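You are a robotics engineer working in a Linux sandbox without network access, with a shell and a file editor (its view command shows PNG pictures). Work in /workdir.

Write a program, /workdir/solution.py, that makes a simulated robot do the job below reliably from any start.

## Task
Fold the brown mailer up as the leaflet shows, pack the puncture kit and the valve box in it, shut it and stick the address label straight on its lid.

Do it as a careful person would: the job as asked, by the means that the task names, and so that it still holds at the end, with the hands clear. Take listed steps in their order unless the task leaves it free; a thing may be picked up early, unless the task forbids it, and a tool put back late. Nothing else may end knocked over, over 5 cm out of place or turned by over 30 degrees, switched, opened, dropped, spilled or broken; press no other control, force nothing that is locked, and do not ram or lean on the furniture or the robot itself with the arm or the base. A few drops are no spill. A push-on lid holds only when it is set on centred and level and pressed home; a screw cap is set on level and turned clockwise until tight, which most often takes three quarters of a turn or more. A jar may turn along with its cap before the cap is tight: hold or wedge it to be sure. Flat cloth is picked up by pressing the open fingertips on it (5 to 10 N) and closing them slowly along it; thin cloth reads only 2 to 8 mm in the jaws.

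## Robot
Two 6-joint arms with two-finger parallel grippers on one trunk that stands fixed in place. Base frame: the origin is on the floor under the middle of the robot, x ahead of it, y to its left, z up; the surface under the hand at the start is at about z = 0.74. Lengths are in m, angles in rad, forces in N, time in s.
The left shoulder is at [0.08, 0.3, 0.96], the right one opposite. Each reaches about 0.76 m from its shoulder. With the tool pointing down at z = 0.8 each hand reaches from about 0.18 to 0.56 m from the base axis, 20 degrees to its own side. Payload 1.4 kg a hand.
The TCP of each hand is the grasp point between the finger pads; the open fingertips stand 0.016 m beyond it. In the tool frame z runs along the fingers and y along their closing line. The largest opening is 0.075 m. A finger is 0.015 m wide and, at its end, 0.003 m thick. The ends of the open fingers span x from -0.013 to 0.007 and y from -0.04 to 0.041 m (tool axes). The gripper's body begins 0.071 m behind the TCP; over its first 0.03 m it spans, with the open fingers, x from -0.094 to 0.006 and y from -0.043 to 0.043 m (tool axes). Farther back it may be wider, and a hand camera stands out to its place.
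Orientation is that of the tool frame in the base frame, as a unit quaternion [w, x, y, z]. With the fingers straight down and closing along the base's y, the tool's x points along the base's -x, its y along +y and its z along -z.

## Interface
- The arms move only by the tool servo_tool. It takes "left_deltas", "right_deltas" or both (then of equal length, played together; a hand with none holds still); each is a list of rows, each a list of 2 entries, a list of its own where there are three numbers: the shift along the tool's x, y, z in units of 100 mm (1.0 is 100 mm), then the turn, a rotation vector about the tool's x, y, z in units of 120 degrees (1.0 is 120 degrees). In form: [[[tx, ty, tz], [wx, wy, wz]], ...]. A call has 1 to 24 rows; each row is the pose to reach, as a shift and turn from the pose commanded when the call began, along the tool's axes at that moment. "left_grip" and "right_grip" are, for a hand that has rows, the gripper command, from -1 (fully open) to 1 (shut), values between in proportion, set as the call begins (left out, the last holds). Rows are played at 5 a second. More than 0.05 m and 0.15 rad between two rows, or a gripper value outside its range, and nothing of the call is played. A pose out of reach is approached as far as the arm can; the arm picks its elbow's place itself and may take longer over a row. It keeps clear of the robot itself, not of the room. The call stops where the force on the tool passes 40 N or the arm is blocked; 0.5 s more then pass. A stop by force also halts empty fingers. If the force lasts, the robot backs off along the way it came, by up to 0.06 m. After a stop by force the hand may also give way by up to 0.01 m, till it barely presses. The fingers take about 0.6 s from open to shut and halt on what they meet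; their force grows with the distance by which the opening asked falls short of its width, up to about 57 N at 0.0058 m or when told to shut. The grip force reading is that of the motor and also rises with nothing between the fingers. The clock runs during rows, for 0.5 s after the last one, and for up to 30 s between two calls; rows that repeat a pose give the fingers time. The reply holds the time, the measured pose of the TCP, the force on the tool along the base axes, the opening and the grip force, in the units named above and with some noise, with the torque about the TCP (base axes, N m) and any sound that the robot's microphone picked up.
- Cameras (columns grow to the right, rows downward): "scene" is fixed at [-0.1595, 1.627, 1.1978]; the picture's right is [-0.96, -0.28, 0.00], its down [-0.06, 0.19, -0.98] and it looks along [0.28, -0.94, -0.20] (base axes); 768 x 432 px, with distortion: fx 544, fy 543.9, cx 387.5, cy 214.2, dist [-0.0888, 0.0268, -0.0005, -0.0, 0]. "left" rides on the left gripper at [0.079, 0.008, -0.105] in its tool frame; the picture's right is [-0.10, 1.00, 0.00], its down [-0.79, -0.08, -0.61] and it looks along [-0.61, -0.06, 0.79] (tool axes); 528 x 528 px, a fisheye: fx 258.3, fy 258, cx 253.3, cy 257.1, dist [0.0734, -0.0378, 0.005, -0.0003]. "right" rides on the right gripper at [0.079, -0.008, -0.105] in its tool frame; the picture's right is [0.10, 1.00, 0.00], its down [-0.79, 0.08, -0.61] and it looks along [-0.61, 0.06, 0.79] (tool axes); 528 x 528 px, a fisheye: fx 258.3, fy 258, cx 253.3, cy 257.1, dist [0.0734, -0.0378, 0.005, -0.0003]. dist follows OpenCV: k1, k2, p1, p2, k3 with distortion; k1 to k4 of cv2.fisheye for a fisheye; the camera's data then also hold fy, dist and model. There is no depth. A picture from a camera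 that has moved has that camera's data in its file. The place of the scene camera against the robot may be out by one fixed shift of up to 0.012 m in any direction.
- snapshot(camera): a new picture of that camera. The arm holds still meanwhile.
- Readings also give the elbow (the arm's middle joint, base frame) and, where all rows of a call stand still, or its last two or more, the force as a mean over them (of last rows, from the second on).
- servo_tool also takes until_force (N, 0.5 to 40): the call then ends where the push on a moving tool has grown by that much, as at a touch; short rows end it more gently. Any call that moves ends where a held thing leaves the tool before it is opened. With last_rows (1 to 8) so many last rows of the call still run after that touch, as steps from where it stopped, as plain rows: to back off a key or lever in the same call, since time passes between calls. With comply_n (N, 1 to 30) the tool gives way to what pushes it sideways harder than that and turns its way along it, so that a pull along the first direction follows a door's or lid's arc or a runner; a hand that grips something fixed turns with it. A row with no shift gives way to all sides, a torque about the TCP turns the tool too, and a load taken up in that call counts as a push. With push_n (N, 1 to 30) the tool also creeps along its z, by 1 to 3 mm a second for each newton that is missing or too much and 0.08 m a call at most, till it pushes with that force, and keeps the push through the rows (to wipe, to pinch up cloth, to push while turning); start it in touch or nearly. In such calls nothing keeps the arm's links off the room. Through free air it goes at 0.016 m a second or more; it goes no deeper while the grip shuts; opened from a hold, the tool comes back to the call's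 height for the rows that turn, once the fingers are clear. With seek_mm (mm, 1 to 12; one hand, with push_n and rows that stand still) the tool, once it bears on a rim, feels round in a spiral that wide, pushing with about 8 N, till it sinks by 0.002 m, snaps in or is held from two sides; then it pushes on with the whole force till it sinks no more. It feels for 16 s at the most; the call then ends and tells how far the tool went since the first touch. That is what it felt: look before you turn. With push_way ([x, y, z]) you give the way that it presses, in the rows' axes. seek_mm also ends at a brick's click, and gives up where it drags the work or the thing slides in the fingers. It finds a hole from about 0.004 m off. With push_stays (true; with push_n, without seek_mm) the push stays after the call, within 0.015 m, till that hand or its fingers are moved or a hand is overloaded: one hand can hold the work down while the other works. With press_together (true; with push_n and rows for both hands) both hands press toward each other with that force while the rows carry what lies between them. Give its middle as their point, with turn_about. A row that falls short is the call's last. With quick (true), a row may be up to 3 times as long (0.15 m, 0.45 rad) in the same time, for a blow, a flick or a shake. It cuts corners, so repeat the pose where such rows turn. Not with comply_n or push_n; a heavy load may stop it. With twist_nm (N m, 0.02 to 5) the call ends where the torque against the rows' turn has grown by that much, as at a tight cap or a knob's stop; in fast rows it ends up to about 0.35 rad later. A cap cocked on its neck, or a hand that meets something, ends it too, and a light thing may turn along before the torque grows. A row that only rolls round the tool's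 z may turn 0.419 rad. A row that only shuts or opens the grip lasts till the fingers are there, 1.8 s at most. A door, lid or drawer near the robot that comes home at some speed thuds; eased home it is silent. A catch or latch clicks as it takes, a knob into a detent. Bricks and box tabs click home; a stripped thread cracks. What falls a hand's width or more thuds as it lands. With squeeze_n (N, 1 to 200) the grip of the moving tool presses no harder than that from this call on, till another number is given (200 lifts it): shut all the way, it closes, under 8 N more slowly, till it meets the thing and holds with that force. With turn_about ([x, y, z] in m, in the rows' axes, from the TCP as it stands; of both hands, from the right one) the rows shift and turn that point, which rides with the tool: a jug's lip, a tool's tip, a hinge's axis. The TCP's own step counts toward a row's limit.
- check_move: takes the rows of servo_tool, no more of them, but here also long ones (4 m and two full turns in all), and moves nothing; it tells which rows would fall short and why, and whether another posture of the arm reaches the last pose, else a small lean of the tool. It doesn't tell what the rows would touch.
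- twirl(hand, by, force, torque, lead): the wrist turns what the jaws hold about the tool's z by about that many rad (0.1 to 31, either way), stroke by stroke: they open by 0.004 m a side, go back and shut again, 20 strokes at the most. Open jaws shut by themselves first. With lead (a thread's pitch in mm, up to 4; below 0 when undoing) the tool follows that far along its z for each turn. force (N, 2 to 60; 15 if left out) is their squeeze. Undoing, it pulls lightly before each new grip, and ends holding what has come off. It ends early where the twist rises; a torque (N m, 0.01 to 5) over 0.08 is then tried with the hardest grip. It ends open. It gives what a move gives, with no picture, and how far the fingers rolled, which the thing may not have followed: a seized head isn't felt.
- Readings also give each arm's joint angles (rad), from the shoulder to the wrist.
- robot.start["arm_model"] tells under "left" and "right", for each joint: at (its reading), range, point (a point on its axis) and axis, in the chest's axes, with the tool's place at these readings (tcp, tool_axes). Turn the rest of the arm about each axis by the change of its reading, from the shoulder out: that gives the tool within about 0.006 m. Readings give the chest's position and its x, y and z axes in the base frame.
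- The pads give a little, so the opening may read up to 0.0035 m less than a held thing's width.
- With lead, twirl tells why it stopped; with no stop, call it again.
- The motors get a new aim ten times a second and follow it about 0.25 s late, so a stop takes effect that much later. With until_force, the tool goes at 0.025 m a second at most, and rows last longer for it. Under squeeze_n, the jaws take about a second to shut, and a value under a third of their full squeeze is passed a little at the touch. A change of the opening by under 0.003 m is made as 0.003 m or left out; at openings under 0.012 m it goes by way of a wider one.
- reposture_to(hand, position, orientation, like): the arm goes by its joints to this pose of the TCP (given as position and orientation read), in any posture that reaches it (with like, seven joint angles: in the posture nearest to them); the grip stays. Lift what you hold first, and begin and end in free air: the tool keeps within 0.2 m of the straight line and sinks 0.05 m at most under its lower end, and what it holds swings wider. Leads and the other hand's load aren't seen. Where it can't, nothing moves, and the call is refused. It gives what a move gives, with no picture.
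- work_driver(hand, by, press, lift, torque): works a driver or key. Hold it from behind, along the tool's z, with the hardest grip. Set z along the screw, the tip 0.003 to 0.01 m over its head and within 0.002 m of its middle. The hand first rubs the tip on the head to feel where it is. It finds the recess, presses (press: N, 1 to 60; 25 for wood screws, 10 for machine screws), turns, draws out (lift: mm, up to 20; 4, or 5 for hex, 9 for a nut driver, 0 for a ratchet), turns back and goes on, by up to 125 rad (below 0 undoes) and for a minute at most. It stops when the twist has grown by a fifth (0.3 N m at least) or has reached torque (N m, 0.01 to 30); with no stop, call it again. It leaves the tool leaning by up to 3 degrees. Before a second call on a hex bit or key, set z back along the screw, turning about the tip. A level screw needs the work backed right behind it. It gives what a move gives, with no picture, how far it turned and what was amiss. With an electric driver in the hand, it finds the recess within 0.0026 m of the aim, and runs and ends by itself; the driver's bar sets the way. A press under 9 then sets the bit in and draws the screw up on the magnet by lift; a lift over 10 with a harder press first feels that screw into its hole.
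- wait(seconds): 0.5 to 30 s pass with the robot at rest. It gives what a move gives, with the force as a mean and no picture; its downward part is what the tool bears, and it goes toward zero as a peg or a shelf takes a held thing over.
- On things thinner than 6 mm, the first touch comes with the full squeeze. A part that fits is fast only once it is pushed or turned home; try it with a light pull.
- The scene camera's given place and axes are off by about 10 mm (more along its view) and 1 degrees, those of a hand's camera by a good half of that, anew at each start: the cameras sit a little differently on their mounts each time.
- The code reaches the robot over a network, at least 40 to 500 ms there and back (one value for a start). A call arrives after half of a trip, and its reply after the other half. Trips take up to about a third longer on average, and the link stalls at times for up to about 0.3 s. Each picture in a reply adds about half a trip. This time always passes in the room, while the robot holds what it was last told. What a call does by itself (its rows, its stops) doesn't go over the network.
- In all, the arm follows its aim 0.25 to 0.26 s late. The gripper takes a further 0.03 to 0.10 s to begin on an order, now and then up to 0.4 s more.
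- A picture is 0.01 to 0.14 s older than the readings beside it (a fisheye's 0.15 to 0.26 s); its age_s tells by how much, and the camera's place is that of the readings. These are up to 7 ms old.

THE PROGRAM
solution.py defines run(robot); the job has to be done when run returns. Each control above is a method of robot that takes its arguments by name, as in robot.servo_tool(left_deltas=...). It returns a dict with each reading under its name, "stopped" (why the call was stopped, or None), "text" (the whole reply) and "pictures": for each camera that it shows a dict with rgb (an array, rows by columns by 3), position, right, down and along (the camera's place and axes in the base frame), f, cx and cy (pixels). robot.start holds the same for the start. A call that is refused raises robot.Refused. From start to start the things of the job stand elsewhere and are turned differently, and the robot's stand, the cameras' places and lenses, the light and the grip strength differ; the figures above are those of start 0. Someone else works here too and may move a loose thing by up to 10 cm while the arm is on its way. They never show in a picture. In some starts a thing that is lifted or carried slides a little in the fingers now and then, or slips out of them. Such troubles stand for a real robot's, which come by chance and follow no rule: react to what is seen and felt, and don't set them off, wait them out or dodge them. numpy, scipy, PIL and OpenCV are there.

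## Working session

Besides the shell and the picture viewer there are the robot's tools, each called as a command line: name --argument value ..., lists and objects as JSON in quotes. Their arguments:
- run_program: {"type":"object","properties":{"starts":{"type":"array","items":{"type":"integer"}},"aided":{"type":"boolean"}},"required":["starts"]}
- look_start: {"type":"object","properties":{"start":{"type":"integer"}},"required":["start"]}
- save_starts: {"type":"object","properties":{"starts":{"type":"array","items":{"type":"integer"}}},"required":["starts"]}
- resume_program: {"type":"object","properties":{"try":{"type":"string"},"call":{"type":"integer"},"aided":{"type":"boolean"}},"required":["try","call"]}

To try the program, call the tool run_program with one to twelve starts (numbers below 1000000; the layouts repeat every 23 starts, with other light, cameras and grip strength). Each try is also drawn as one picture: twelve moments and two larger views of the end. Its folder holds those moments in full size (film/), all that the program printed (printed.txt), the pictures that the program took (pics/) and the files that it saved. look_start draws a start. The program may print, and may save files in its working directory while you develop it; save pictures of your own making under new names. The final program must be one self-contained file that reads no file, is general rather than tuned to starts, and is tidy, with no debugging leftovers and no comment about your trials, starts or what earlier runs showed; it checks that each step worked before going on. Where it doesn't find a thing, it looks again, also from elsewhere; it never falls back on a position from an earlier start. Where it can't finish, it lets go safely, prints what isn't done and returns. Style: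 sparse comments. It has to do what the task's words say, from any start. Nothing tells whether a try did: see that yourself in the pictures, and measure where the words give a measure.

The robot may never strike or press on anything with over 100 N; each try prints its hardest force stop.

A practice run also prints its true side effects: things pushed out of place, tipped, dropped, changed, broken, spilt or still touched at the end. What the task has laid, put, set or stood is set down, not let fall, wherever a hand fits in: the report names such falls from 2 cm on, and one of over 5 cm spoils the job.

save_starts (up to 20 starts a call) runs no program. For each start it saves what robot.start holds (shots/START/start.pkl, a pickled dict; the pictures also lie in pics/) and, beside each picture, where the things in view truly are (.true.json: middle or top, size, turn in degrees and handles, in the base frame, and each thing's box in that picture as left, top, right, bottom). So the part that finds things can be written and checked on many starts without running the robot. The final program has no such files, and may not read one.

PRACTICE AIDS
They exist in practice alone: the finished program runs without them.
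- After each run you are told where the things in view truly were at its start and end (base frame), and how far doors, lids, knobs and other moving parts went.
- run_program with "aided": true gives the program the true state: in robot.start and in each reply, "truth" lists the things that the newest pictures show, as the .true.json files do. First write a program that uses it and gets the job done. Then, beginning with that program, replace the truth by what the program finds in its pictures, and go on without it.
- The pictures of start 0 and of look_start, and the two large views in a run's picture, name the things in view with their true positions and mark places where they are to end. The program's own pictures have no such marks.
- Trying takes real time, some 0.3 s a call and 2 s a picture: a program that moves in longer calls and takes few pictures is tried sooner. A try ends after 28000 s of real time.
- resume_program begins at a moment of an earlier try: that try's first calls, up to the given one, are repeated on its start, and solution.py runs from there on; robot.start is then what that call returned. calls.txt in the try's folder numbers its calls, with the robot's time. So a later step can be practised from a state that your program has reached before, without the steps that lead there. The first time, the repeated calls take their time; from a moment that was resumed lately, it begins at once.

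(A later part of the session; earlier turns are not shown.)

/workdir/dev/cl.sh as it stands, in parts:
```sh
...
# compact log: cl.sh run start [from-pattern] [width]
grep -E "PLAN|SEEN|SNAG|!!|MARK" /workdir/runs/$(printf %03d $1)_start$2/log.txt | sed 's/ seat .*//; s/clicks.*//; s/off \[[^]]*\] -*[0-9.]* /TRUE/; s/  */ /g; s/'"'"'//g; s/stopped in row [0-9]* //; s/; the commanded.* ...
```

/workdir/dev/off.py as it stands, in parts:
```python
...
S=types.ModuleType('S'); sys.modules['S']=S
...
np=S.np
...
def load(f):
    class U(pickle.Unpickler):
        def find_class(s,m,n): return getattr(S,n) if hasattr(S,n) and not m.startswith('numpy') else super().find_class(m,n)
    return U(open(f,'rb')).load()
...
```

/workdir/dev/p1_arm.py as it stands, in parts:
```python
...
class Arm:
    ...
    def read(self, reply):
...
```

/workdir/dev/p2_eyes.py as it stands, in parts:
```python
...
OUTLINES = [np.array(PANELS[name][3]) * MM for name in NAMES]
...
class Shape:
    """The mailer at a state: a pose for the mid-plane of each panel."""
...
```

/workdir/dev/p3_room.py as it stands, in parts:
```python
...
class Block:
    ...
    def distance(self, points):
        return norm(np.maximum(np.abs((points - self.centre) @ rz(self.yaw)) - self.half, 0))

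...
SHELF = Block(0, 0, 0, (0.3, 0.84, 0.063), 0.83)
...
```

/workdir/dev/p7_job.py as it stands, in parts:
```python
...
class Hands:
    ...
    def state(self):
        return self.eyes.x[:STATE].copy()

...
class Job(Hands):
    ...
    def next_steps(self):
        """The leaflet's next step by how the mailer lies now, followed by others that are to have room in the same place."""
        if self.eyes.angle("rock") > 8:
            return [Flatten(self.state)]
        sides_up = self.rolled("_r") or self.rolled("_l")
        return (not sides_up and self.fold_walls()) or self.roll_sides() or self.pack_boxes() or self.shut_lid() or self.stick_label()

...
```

```bash
cd /workdir/dev; cat p7_job.py
```

```text
# ---------------------------------------------------------------- the job

# Hand poses (x, y, z, heading, pitch) from which the table is seen, as for the left hand.
TOURS = (((0.27, 0.34, 0.97, 0, 0), (0.33, 0.33, 1.03, 0, 15), (0.42, 0.2, 1.04, -20, 35), (0.36, 0.05, 1.0, -35, 20)),
         ((0.28, 0.46, 0.94, 30, 0), (0.43, 0.42, 0.96, 10, 15), (0.45, 0.12, 0.96, -30, 25), (0.3, 0.14, 0.95, -40, 0)))


class Hands:
    """Moves and looks in the mailer's frame."""

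    def __init__(self, robot):
        self.body = Body(robot)
        self.eyes = Eyes(self.body)
        self.room = Room(self.body, self.eyes)

    @property
    def state(self):
        return self.eyes.x[:STATE].copy()

    def look(self, arm, reaches=(12, 8, 5, 3, 3)):
        """Refine the belief by a picture, which is to show the mailer where it is believed."""
        view, before = self.room.set_off(self.eyes.view(arm)), self.state
        share = self.eyes.fit([view], reaches)
        report(self, share, [view])  # DEV
        if share < MATCH:
            belief = self.eyes.x.copy(), self.eyes.P.copy()
            self.eyes.search([view], before)
            share = self.eyes.fit([view], reaches[-3:])
            report(self, share, [view])  # DEV
            if share < MATCH + 0.15 or view.expected.sum() < 40:
                self.eyes.adopt(*belief)
            elif travel(before[:3], self.state[:3]) > 0.02:
                raise Moved("mailer")
        return view

    def follow(self, arm, keys, speed, grip=None, **options):
        path = [(*placed(key, self.state), key.push @ rz(-self.state[2])) for key in keys]
        self.body.play({arm: path}, speed, {arm: 1 - 2 * keys[0].gap / WIDE if grip is None else grip}, **options)

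    def bear(self, arm, keys, speed=0.05, most=20):
        """Follow the keys against a resistance, pushing harder or softer than they say as it turns out to need."""
        extra = 0
        for key in keys:
            force = np.clip(norm(key.push[0]) + extra, 0.01, most)
            self.follow(arm, [key._replace(push=key.push * force / norm(key.push[0]))], speed)
            extra = force + np.clip(0.8 * arm.shortfall(unit(arm.push[0])), -3, 3) - norm(key.push[0])
            log("    bear %.1f" % force)  # DEV

    def squeeze(self, arm, force, gap=0):
        """Shut the jaws; on something thin they may halt short of the force, and are then told more."""
        for limit in (force, 1.5 * force, 200):
            self.body.play({arm: [(*arm.aim, arm.push)]}, grips={arm: 1 - 2 * gap * MM / WIDE}, rest=8, squeeze_n=limit)
            if gap or arm.squeeze > 0.6 * force or limit > force and arm.gap > 6 * MM:
                break

    def unclasp(self, arm, gap):
        arm.cargo = None
        self.body.play({arm: [(*arm.aim, arm.push)]}, grips={arm: 1 - 2 * gap * MM / WIDE}, rest=3, squeeze_n=200)

    def dwell(self, seconds):
        self.body.take(self.body.robot.wait(seconds=seconds))

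    def approach(self, arm, key):
        """Bring the hand to a key in free air, and set it right by a look from there."""
        self.room.go(arm, *placed(key, self.state), key.gap)
        self.body.settle(arm)
        view = self.look(arm)
        self.follow(arm, [key], 0.03)
        self.body.settle(arm)
        return view

    def bring(self, arm, key, speed):
        """Take what the hand carries to a key over the mailer, even if that is moved meanwhile."""
        for _ in range(3):
            self.room.go(arm, *placed(key, self.state), speed=speed)
            self.body.settle(arm)
            with suppress(Moved):
                return self.look(arm)
        raise Moved("mailer")

    def park(self, arm):
        if norm(arm.aim[0] - self.room.home(arm)[0]) > 0.02:
            self.room.go(arm, *self.room.home(arm))
        if arm.adrift:
            self.body.resync(arm)

    def leave(self, arm, by=20 * MM * UP):
        """Take the push off and draw the hand back, as far as there is room."""
        tip, R = arm.aim
        tips = tip + np.linspace(1, 0, 6)[:, None] * by
        q = inverse(arm.side, tips, R)
        room = np.minimum(leeway(q), (SHELF.distance(balls(arm.side, q, arm.gap)) - SHELF_MARGIN - RADII).min(-1))
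        self.body.play({arm: [(tip, R), (tips[np.argmax(room >= min(room[-1], 0))], R)]}, 0.05)
        self.eyes.moved(2 * MM, 1)

    def tour(self, looks):
        views = []
        for arm in self.body.arms:
            self.park(self.room.other(arm))
            for x, y, z, heading, pitch in looks:
                pose = vec(x, y * arm.side, z), tool(heading * arm.side, pitch)
                if self.room.clearance(arm, inverse(arm.side, *pose), WIDE) > 0.03:
                    self.room.go(arm, *pose, WIDE, 0.2)
                    views.append(self.eyes.view(arm))
        return views

    def seek(self, name, find, views=()):
        """Find a thing in the views, or else in new ones."""
        found = find(views) if views else None
        for looks in TOURS[bool(views):]:
            if found is None:
                found = find(self.tour(looks))
        if found is None:
            raise GiveUp(f"the {name} is nowhere to be seen")
        return found

    def lookout(self, arm, known):
        """The hand's pose from which a picture would add most to what is known, and what would then be known."""
        shape, view = self.eyes.shape, copy(self.eyes.lens[arm])
        middles = np.array([contour.mean(0) for contour in shape.contours])
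        doubt = np.diag(self.eyes.P)[2:STATE - 1] + 1e-4
        target = (middles.mean(0) + doubt @ middles / doubt.sum()) / 2
        R = np.vstack([TILTS] * 3)
        tips = target - np.repeat((0.24, 0.3, 0.36), len(TILTS))[:, None] * R[..., 2] - R @ arm.mount[0]
        q = inverse(arm.side, tips, R)
        some = np.flatnonzero(leeway(q) > 0.1)
        options = [(-np.inf, self.room.home(arm), known)]
        for k in self.room.chance.permutation(some[self.room.clearance(arm, q[some], arm.gap) > 0.05])[:60]:
            view.p, view.R = tips[k] + R[k] @ arm.mount[0], R[k] @ arm.mount[1]
            then = known + self.eyes.telling(self.room.set_off(view, hide=False))
            worth = np.linalg.slogdet(np.eye(STATE) + self.eyes.P[:STATE, :STATE] @ then)[1]
            options.append((worth - 0.4 * np.abs(q[k] - arm.q).max(), (tips[k], R[k]), then))
        return max(options, key=lambda option: option[0])[1:]

    def inspect(self, before):
        """Look the mailer over with both hands' cameras, from more places if need be; before is its state at the last time."""
        views, known = [], 0
        for attempt in range(3):
            for arm in sorted(self.body.arms, key=lambda arm: -norm(arm.aim[0] - self.room.home(arm)[0])):
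                self.park(self.room.other(arm))
                pose, known = self.lookout(arm, known)
                self.room.go(arm, *pose, speed=0.18)
                views.append(self.room.set_off(self.eyes.view(arm)))
            share = self.eyes.recognise(views, before, wide=attempt > 0)
            sync(self, before, share)  # DEV
            if share > 0.7 - 0.07 * attempt:
                self.eyes.former = None
                return views
        raise GiveUp("the mailer doesn't look as it should")


class Job(Hands):
    def __init__(self, robot):
        super().__init__(robot)
        self.label, self.stuck, self.packed = None, None, {}
        self.tries, self.done, self.angles = Counter(), set(), {}
        self.goal, self.shifts, self.snags = (None, None), 0, 0

    def find_mailer(self, views):
        for pose in blank_poses(views):
            self.eyes.moved(0.02, 5, pose)
            share = self.eyes.fit(views, (30, 22, 16, 10, 6, 4, 3))
            report(self, share)  # DEV
            if share > MATCH:
                return pose

    def survey(self):
        views = self.tour(TOURS[0])
        self.seek("mailer", self.find_mailer, views)
        self.room.table, leaflet = find_table(views, self.eyes.shape)
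        if leaflet:
            self.room.blocks["leaflet"] = leaflet
        self.locate("label", views)
        for name in BOXES:
            self.locate(name, views)

    def spot_label(self, views):
        """The label on its feeder; once it has been taken up, it may be on the lid instead."""
        if self.tries["label label"]:
            self.stuck = label_on_lid(views, self.state)
        return find_label(views, self.room.table) if self.stuck is None else self.label

    def locate(self, name, views=()):
        if name == "label":
            self.label = label = self.seek(name, self.spot_label, views)
            self.room.blocks["feeder"] = Block(*label.centre[:2] + 0.016 * rz(label.yaw)[:2, 1], label.yaw, (0.125, 0.148, 0.08))
        else:
            self.room.blocks[name] = self.seek(name, partial(find_box, name=name, table=self.room.table), views)

    def calibrate(self):
        """Look at the flat blank from close by, with the hands turned this way and that."""
        for arm in self.body.arms[::-1]:
            self.park(self.room.other(arm))
            side, middle = vec(1, arm.side, 1), self.eyes.shape.at("base", 0, 40)
            for offset, turn in (((0.05, 0.08, 0.1), (-70, 15, 0)), ((0, 0.05, 0.09), (20, 20, -20)), ((0, 0.02, 0.05), (-40, 20, 0))):
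                R = tool(*turn * vec(arm.side, 1, arm.side))
                tips = np.linspace(middle + side * offset, side * (0.4, 0.2, TABLE + offset[2]), 20)
                q = inverse(arm.side, tips, np.array([R] * 20))
                fine = (leeway(q) > 0.1) & (self.room.clearance(arm, q, 0.0) > 0.02)
                if fine.any():
                    self.room.go(arm, tips[fine.argmax()], R, 0.0)
                    self.look(arm, (20, 14, 8, 5, 3, 3))

    def put_aside(self, name, floor, way):
        """Set a box down where it is farthest out of the way, and easy to take up later."""
        block, others = self.room.blocks[name], self.room.without(name).blocks.values()
        spots = []
        for x, y in product(np.arange(0.28, 0.58, 0.025), np.arange(0.3, 0.54, 0.025)):
            spot = Block(x, y, np.arctan2(y - 0.3, x), 2 * block.half)
            outline = spot.outline()
            ease = min(floor.distance(way, outline).min() - 0.02, self.room.on_table(outline).min() - 0.01,
                       *[other.distance(outline).min() - 0.02 for other in others])
            cost = 0.03 * max(0.48 - y, 0) + 0.06 * max(abs(x - 0.42) - 0.06, 0) + 0.5 * max(0.015 - ease, 0)
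            if ease > 0:
                spots.append(Move.spot(self.state, *spot.pose, cost))
        spots.sort(key=lambda spot: spot[2])
        for grips in (Move.PLAIN, Move.AWKWARD) if spots else ():
            plan = Move(self.state, name, block, spots[:16], Move.LIFT, grips).best(self.room, self.state)
            log("PLAN aside", name, len(spots), "%.1f" % (plan.score * 1e3), plan.way and plan.way[1:])  # DEV
            if plan.score > (6 if grips is Move.PLAIN else -3) * MM:
                plan.step.perform(self, *plan[2:])
                return True
        return False

    def shift(self, way):
        """Take the mailer as far along the way as one grip allows."""
        kind = Carry if self.eyes.angle("front") > 60 > self.eyes.angle("lid") else Slide
        options = []
        for share in (1, 0.7, 0.5, 0.35, 0.2):
            options.append(kind(self.room, self.state, way[:max(int(share * len(way)), 2)]))
            if options[-1].score > 0.014:
                break
        best = max(options, key=lambda option: option.score + 0.01 * travel(way[0], option.poses[-1]))
        log("PLAN", kind.__name__, "%.1f" % (best.score * 1e3), way[0] * (1e3, 1e3, deg(1)), best.poses[-1] * (1e3, 1e3, deg(1)), len(best.poses), len(way))  # DEV
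        if best.score > 0:
            best.do(self)
        return best.score > 0

    def make_room(self, steps):
        """Shift the mailer, or a box that is in its way, if that gives the steps room that they lack."""
        step, (title, goal) = steps[0], self.goal
        self.shifts += 1
        if self.shifts > 8 or lack_of_room(steps, self.room, self.state, 5 * MM) <= (4 if title == step.title else 2) * MM:
            return False
        floor = Floor(self.room.without(*BOXES), self.state)
        if title != step.title or travel(floor.start, goal) < 0.008:
            goal = floor.place_for(steps)
        self.goal = step.title, goal
        way = floor.way_to(goal) if travel(floor.start, goal) > 0.008 else floor.start[None]
        gaps = {name: floor.distance(way, self.room.blocks[name].outline()).min() for name in BOXES if name not in self.packed}
        lack, without_boxes = (lack_of_room(steps, room, way[-1]) for room in (self.room, floor.room))
        reach = 0.07 if lack > max(without_boxes, 0) + 3 * MM else 0.02 if len(way) > 1 else 0
        in_the_way = [name for name in sorted(gaps, key=gaps.get) if gaps[name] < reach]
        if not in_the_way and isinstance(step, Pack) and lack > 4 * MM:
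            in_the_way, self.goal = list(gaps), (None, None)
        if in_the_way:
            return any(self.put_aside(name, floor, way) for name in in_the_way)
        return len(way) > 1 and self.shift(way)

    def perform(self, step):
        plan, self.goal, self.shifts = step.best(self.room, self.state), (None, None), 0
        title, step = step.title, plan.step
        self.tries[title] += 1
        log("PLAN", type(step).__name__, step.name, "%.1f" % (plan.score * 1e3), plan.arm and plan.arm.name, describe(plan))  # DEV
        if self.tries[title] > 6:
            raise GiveUp(f"the step '{title}' doesn't come off")
        if plan.score < -5 * MM:
            raise Snag(f"no room for the step '{title}'")
        clicks = self.body.clicks
        try:
            step.perform(self, *plan[2:])
        except Snag:
            for name in step.after:
                self.eyes.loosen(name, 30)
            raise
        finally:
            if self.body.clicks > clicks and isinstance(step, (Roll, Seat)):
                self.eyes.fix("front", "back", *[name + step.name[-2:] for name in ("outer", "top", "inner", "front_ear", "back_ear")])
        self.done.add(title)
        self.angles[title] = step.angle

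    def overbend(self, title, angle, rest, most):
        """How far to bend a crease so that it springs back to rest: further, if the last time left it a little short."""
        short = rest - self.eyes.angle(title.split()[1])
        return min(self.angles.get(title, angle) + (title in self.done and 0 < short < 25) * min(short / 0.6, 12), most)

    def rolled(self, end):
        outer, top, inner = (self.eyes.angle(name + end) for name in ("outer", "top", "inner"))
        return outer > 78 and outer + top + inner > 250

    def fold_walls(self):
        state, angle, bend = self.state, self.eyes.angle, self.overbend
        if angle("back") < 24 or angle("front") < 7:
            prised = bent(state, front=max(10, angle("front")))
            tilted = bent(prised, back=max(35, angle("back")))
            return ([Prise(state, bend("prise front", 28, 11, 45))] * int(angle("front") < 7)
                    + [Tilt(prised, bend("tilt back", 82, 34, 90))] * int(angle("back") < 24)
                    + [Front(tilted, 140), Back(bent(tilted, front=82), 155)])
        if angle("front") < 60 and max(angle("front_ear_l"), angle("front_ear_r")) < 30:
            return [Front(state, bend("front front", 140, 80, 155))]
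        if angle("back") < 88 - 3 * self.tries["back back"] and max(angle("back_ear_l"), angle("back_ear_r")) < 30:
            return [Back(state, bend("back back", 155, 90, 164))]
        for name in ("front_ear_l", "front_ear_r", "back_ear_l", "back_ear_r"):
            if angle(name) < 75:
                return [Ear(state, name, bend("ear " + name, 150, 88, 160))]

    def roll_sides(self):
        state, lid, back = self.state, self.eyes.angle("lid"), self.eyes.angle("back")
        for end, other in (("_r", "_l"), ("_l", "_r")):
            if not self.rolled(end):
                # The side has to pass in front of the lid's wing, and over the back wall's ear.
                if lid > 3 + 2 * (self.tries["pinch tuck"] - self.tries["roll inner" + end]):
                    return [Pinch([state], "tuck", [(x, 256) for x in (-20, 0, 20)], wall="lid", angle=-12)]
                allowed = 2 * self.tries["pinch back_ear_r"]
                if not 84 - allowed < back < 93.5 - lid + allowed and not self.rolled(other):
                    return [Either(*[Pinch([state], "back_ear" + e, [(s * 110, 82), (s * 118, 82)], wall="back", angle=92 - max(lid, 0) if back < 88 else 85)
                                     for s, e in ((1, "_r"), (-1, "_l"))])]
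                return [Roll(state, end)]
            if "seat top" + end not in self.done:
                return [Seat(state, end)]
            if "top" + end not in self.eyes.fixed and self.tries["roll inner" + end] < 4:
                return [Roll(state, end)]

    def pack_boxes(self):
        for name in BOXES:
            if name not in self.packed:
                x = [place - np.sign(place) * 58 for place in self.packed.values()] + [29]
                return [Pack(self.state, name, self.room.blocks[name], np.clip(x[0], -36, 36))]

    def shut_lid(self):
        state, angle = self.state, self.eyes.angle
        if angle("lid") < 30:
            for name in ("wing_r", "wing_l"):
                if angle(name) < 91 - 2 * self.tries["wing " + name]:
                    return [Wing(state, name, self.overbend("wing " + name, 158, 95, 164))]
            if angle("tuck") < 35:
                return [Crease(state, 92)]
        if angle("lid") < 72:
            return [Shut(state), Label(bent(state, lid=90, tuck=90), self.label)]
        if "dab lid" not in self.done or angle("lid") < 84 - 3 * self.tries["dab lid"]:
            return [Dab(state, "lid", [(0, -45)], 10, 70)]

    def stick_label(self):
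        if self.stuck is None:
            return [Label(self.state, self.label)]
        if "dab label" not in self.done:
            x, y, yaw = self.stuck
            return [Dab(self.state, "label", [np.clip((x, y) + along * polar(deg(yaw) + 90), -50, 50) for along in (48, 29, 10, -10, -29, -48)], 8, 44)]

    def next_steps(self):
        """The leaflet's next step by how the mailer lies now, followed by others that are to have room in the same place."""
        if self.eyes.angle("rock") > 8:
            return [Flatten(self.state)]
        sides_up = self.rolled("_r") or self.rolled("_l")
        return (not sides_up and self.fold_walls()) or self.roll_sides() or self.pack_boxes() or self.shut_lid() or self.stick_label()

    def take_stock(self, before):
        """See how the mailer and the boxes lie."""
        for name in NAMES[1:]:
            hidden = name in ("tuck", "wing_r", "wing_l") and self.eyes.angle("lid") > 80
            self.eyes.loosen(name, 0.5 if hidden else 6 if self.eyes.angle(name) > 5 else 2)
        views = self.inspect(before)
        for name in BOXES:
            if name not in self.packed:
                seen = find_box(views, name, self.room.table)
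                if name not in self.room.blocks or seen and norm(seen.centre - self.room.blocks[name].centre) > 0.008:
                    self.locate(name, views)
                x, y, _ = rz(-self.state[2]) @ (self.room.blocks[name].centre - self.eyes.shape.t[0]) / MM
                if self.rolled("_r") and self.rolled("_l") and abs(x) < 55 and abs(y) < 40:
                    self.packed[name] = x
                    del self.room.blocks[name]
        if self.tries["label label"] and self.stuck is None:
            self.stuck = label_on_lid(views, self.state)

    def let_go(self):
        """Put back what the hands carry, open them where they are, and draw them back."""
        for arm in sorted(self.body.arms, key=lambda arm: arm not in self.body.busy):
            if arm.cargo is not None and arm.gap > 0.02:
                tip, R = arm.taken
                self.room.go(arm, tip + 0.02 * UP, R)
                self.body.play({arm: [(tip, R, wrench(-2 * UP))]}, 0.03)
                self.unclasp(arm, 75)
            if norm(arm.aim[0] - self.room.home(arm)[0]) > 0.02:
                gap, holding = arm.gap / MM, MM < arm.gap < 0.02 or arm.cargo is not None
                self.unclasp(arm, gap + 20 * holding)
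                if holding or self.room.clearance(arm, inverse(arm.side, *arm.aim), arm.gap) < 0.01:
                    self.leave(arm, -(0.065 if gap > 1 else 0.035) * arm.aim[1][:, 2])
            self.park(arm)

    def recover(self, snag):
        print("trying again:", type(snag).__name__.lower(), snag)
        log("SNAG", type(snag).__name__, snag)  # DEV
        self.snags += not isinstance(snag, Moved)
        self.let_go()
        if isinstance(snag, Missing):
            self.room.blocks.pop(str(snag), None)
            self.locate(str(snag))

    def persist(self, action, snag=None):
        for _ in range(5):
            try:
                if snag:
                    self.recover(snag)
                return action()
            except Snag as another:
                snag = another
        raise GiveUp(f"the arms can't get on ({snag})")

    def advance(self):
        """Take one step on; False when none is left."""
        before, steps, snag = self.state, self.next_steps(), None
        if not steps:
            return False
        self.room.whim = min(0.15 * (self.snags + self.tries[steps[0].title]), 0.9)
        steps[0].need += 2 * MM * min(self.snags, 4)
        try:
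            if not self.make_room(steps):
                self.perform(steps[0])
            self.snags = 0
        except Snag as trouble:
            snag = trouble
        self.persist(partial(self.take_stock, before), snag)
        return True

    def undone(self):
        parts = {"the mailer isn't folded": self.rolled("_r") and self.rolled("_l"),
                 **{f"the {name} isn't packed": name in self.packed for name in BOXES},
                 "the lid isn't shut": "dab lid" in self.done and self.eyes.angle("lid") >= 72,
                 "the label isn't stuck on straight": "dab label" in self.done and abs(self.stuck[2]) < rad(5)}
        return [part for part, done in parts.items() if not done]
```

```bash
cd /workdir/dev; cat > /workdir/tmp/t30.py <<'EOF'
exec(open('/workdir/dev/off.py').read())
J=load('/workdir/runs/082_start28/m4.pkl')[1]; S.J,S.B,S.E=J,J.body,J.eyes
steps=J.next_steps(); print([s.title for s in steps]); step=steps[0]
print(J.state[:3])
for st in step.states:
    st=st.copy(); st[:3]=J.state[:3]
    sh=S.Shape(st)
    out=[]
    for k,n in enumerate(S.NAMES):
        pts=S.OUTLINES[k]@sh.R[k][:,:2].T+sh.t[k]
        d=S.SHELF.distance(pts)
        out.append((round(d.min()*1e3),n,np.round(pts[d.argmin()]*1e3)))
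    print(round(np.degrees(st[-1])),sorted(out,key=lambda o:o[0])[:2])
EOF
python3 /workdir/tmp/t30.py; sed -n 1,110p p2_eyes.py
```

```text
['tilt back', 'front front', 'back back']
[ 0.3  0.1 -2.6]
-1 [(87, 'front_ear_r', array([180., 165., 749.])), (89, 'inner_r', array([147.,  97., 741.]))]
11 [(58, 'front_ear_r', array([182., 160., 782.])), (65, 'inner_r', array([148.,  95., 765.]))]
23 [(42, 'front_ear_r', array([188., 150., 813.])), (42, 'inner_r', array([151.,  88., 788.]))]
35 [(22, 'inner_r', array([157.,  78., 809.])), (46, 'front_ear_r', array([196., 135., 841.]))]
47 [(15, 'inner_r', array([165.,  64., 828.])), (57, 'front_ear_r', array([207., 115., 865.]))]
58 [(24, 'inner_r', array([174.,  47., 842.])), (70, 'top_r', array([220.,  75., 844.]))]
70 [(35, 'inner_r', array([185.,  28., 853.])), (81, 'top_r', array([231.,  55., 855.]))]
82 [(46, 'inner_r', array([196.,   8., 858.])), (93, 'top_r', array([243.,  34., 861.]))]


# ---------------------------------------------------------------- cameras

class View:
    """A hand camera's picture, with its fisheye model and pose."""

    def __init__(self, picture, white=np.ones(3)):
        self.p = np.array(picture["position"], float)
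        self.R = Rotation.from_matrix(np.array([picture[k] for k in ("right", "down", "along")]).T).as_matrix()
        self.f, self.c = vec(picture["f"], picture["fy"]), vec(picture["cx"], picture["cy"])
        self.k, self.white = np.array(picture["dist"], float), white
        self.rgb = cv2.GaussianBlur(np.asarray(picture["rgb"], np.float32), (0, 0), 0.7) / np.float32(white)
        self.clear = np.uint8(norm((np.indices(self.rgb.shape[:2])[::-1].transpose(1, 2, 0) - self.c) / self.f) < 1.13)
        self.backdrop = np.ones_like(self.clear)

    @cached_property
    def light(self):
        return self.rgb.mean(2)

    @cached_property
    def brown(self):
        return self.rgb[..., 0] - self.rgb[..., 2]

    @cached_property
    def headroom(self):
        """How much redder than blue card would show there; glare leaves little."""
        return np.clip(np.log((255 / self.white[0] + 8) / (self.rgb[..., 2] + 8)), 0.1, 0.45)

    @cached_property
    def card(self):
        """About 1 on card and 0 on the table."""
        return np.clip(np.log((self.rgb[..., 0] + 8) / (self.rgb[..., 2] + 8)) / self.headroom, 0, 1)

    @cached_property
    def red(self):
        """Above 0 on red, below 0 on green, about 0 on card and table; card that glares mustn't pass for green."""
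        red = self.rgb @ np.float32([1, -2, 1]) / (self.light + 15)
        return np.where(self.rgb[..., 0] * self.white[0] > 240, np.maximum(red, 0), red)

    @cached_property
    def glow(self):
        return np.log(self.light + 30)

    @cached_property
    def votes(self):
        """At half size: how much each pixel speaks for or against the mailer's covering it."""
        vote = np.clip(4 * self.card - 2, -1, self.backdrop) * np.clip(8 * self.headroom - 0.8, 0, 1)
        return np.float32(vote * self.clear * (np.abs(self.red) < 0.4))[::2, ::2].copy()

    def table_colour(self):
        pixels = self.project(vec(*product(np.arange(0.3, 0.65, 0.01), np.arange(-0.45, 0.45, 0.01), [TABLE])))
        colours = self.rgb[tuple(np.int32(pixels[self.inside(pixels)]).T[::-1])]
        colours = colours[(colours.min(1) > 60) & (colours.max(1) < 240)]
        tint = colours[:, 0] / colours[:, 2]
        grey = np.median(colours[np.abs(tint - np.percentile(tint, 20, method="lower")) < 0.06], 0)
        return grey / grey.mean()

    def stretch(self, angle):
        s = angle * angle
        return 1 + s * (self.k[0] + s * (self.k[1] + s * (self.k[2] + s * self.k[3])))

    def project(self, points):
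        X = (points - self.p) @ self.R
        r = np.maximum(np.hypot(X[..., 0], X[..., 1]), 1e-12)
        angle = np.minimum(np.arctan2(r, X[..., 2]), 1.7)
        return X[..., :2] * (angle * self.stretch(angle) / r)[..., None] * self.f + self.c

    def rays(self, pixels):
        m = (pixels - self.c) / self.f
        d = np.maximum(norm(m), 1e-9)
        angle = d
        for _ in range(6):
            angle = d / self.stretch(angle)
        return np.concatenate([m * (np.sin(angle) / d)[..., None], np.cos(angle)[..., None]], -1) @ self.R.T

    def on_level(self, pixels, z):
        d = self.rays(pixels)
        return self.p + d * ((z - self.p[2]) / np.minimum(d[..., 2], -1e-3))[..., None]

    def inside(self, pixels):
        """Whether the pixels show the room, not the robot's own arms or the lens's rim."""
        return self.sample(self.clear, pixels) > 0

    def slope(self, points, normal):
        """By how many pixels the points move along the normals for each metre that they move."""
        return np.stack([((self.project(points + d) - self.project(points)) * normal).sum(1) for d in np.eye(3) * 1e-5], 1) / 1e-5

    def paint(self, mask, points):
        """Clear the mask where a convex thing with these points shows."""
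        points = points[unit(points - self.p) @ self.R[:, 2] > 0.1]
        if len(points) > 2:
            cv2.fillConvexPoly(mask, cv2.convexHull(np.int32(self.project(points).round())), 0)

    def blot(self, centres, radii):
        """Mark what these balls hide."""
        for centre, radius in zip(centres, radii):
            ray = unit(centre - self.p)
            across = unit(np.cross(ray, self.R[:, 0] + 0.01))
            self.paint(self.clear, centre + radius * polar(np.arange(0, 360, 22.5)).T @ [across, np.cross(ray, across)])

    def sample(self, image, pixels):
        return map_coordinates(image, [pixels[..., 1], pixels[..., 0]], order=1)


# ---------------------------------------------------------------- the mailer's shape

CARD, TOP = 3.0, 58.0
```

```bash
cd /workdir; python3 -c "
from PIL import Image
a=Image.open('runs/083_start28/film/10_331s.png'); print(a.size)
w,h=a.size
a.crop((int(w*0.25),int(h*0.25),int(w*0.8),int(h*0.85))).resize((1260,780),Image.LANCZOS).save('tmp/b.png')"; for s in 23 25 26 27 30 31 32 35 39 42; do echo == $s; awk '/^PLAN Tilt/{f=1} f&&/back=/{print substr($0,1,200)} /^MARK/{if(f) exit}' runs/082_start$s/log.txt | sed 's/.*mailer=/mailer=/' | sed -n 2,5p; done
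```

```text
(640, 400)
== 23
mailer=(375, 160, 761, -52, 19) back=18 front=18
mailer=(382, 166, 778, -52, 36) back=35
mailer=(388, 170, 787, -52, 47) back=46 front=16
mailer=(395, 176, 794, -52, 58) back=57
== 25
mailer=(444, 106, 763, -68, 20) back=20 front=17
mailer=(449, 108, 775, -68, 32) back=32
mailer=(457, 111, 785, -68, 45) back=44
mailer=(466, 115, 793, -68, 57) back=56
== 26
== 27
mailer=(396, 40, 761, -57, 18) front=18 back=18
mailer=(403, 44, 776, -57, 34) back=33
mailer=(409, 48, 786, -57, 46) front=17 back=45 lid=1
mailer=(417, 53, 794, -57, 57) front=16 back=56
== 30
mailer=(480, 42, 762, 39, 19) back=18 front=19
mailer=(476, 47, 776, 39, 34) back=34
mailer=(469, 55, 788, 39, 49) back=48 front=18
mailer=(463, 62, 795, 39, 59) back=59
== 31
mailer=(365, 113, 762, -132, 19) front=17 back=19
mailer=(370, 109, 776, -132, 33) back=33
mailer=(378, 103, 787, -132, 47) back=46 front=16
mailer=(386, 95, 795, -133, 59) back=59 front=15
== 32
== 35
mailer=(479, 7, 764, 144, 21) back=21 front=18 outer_r=3
mailer=(476, 2, 776, 144, 34) back=34
mailer=(471, -5, 786, 144, 46) back=46
mailer=(467, -11, 792, 144, 55) back=54 front=20 back_ear_l=-1
== 39
mailer=(463, -30, 762, -147, 19) back=19 front=19
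mailer=(467, -36, 776, -147, 34) back=34
mailer=(471, -43, 786, -147, 46) back=45 front=18
mailer=(477, -51, 794, -147, 57) back=57
== 42
mailer=(461, 63, 764, 169, 21) back=21 front=17 outer_l=2
mailer=(459, 56, 777, 169, 34) back=34
mailer=(458, 48, 787, 169, 47) back=46
mailer=(456, 39, 794, 169, 58) back=57
```

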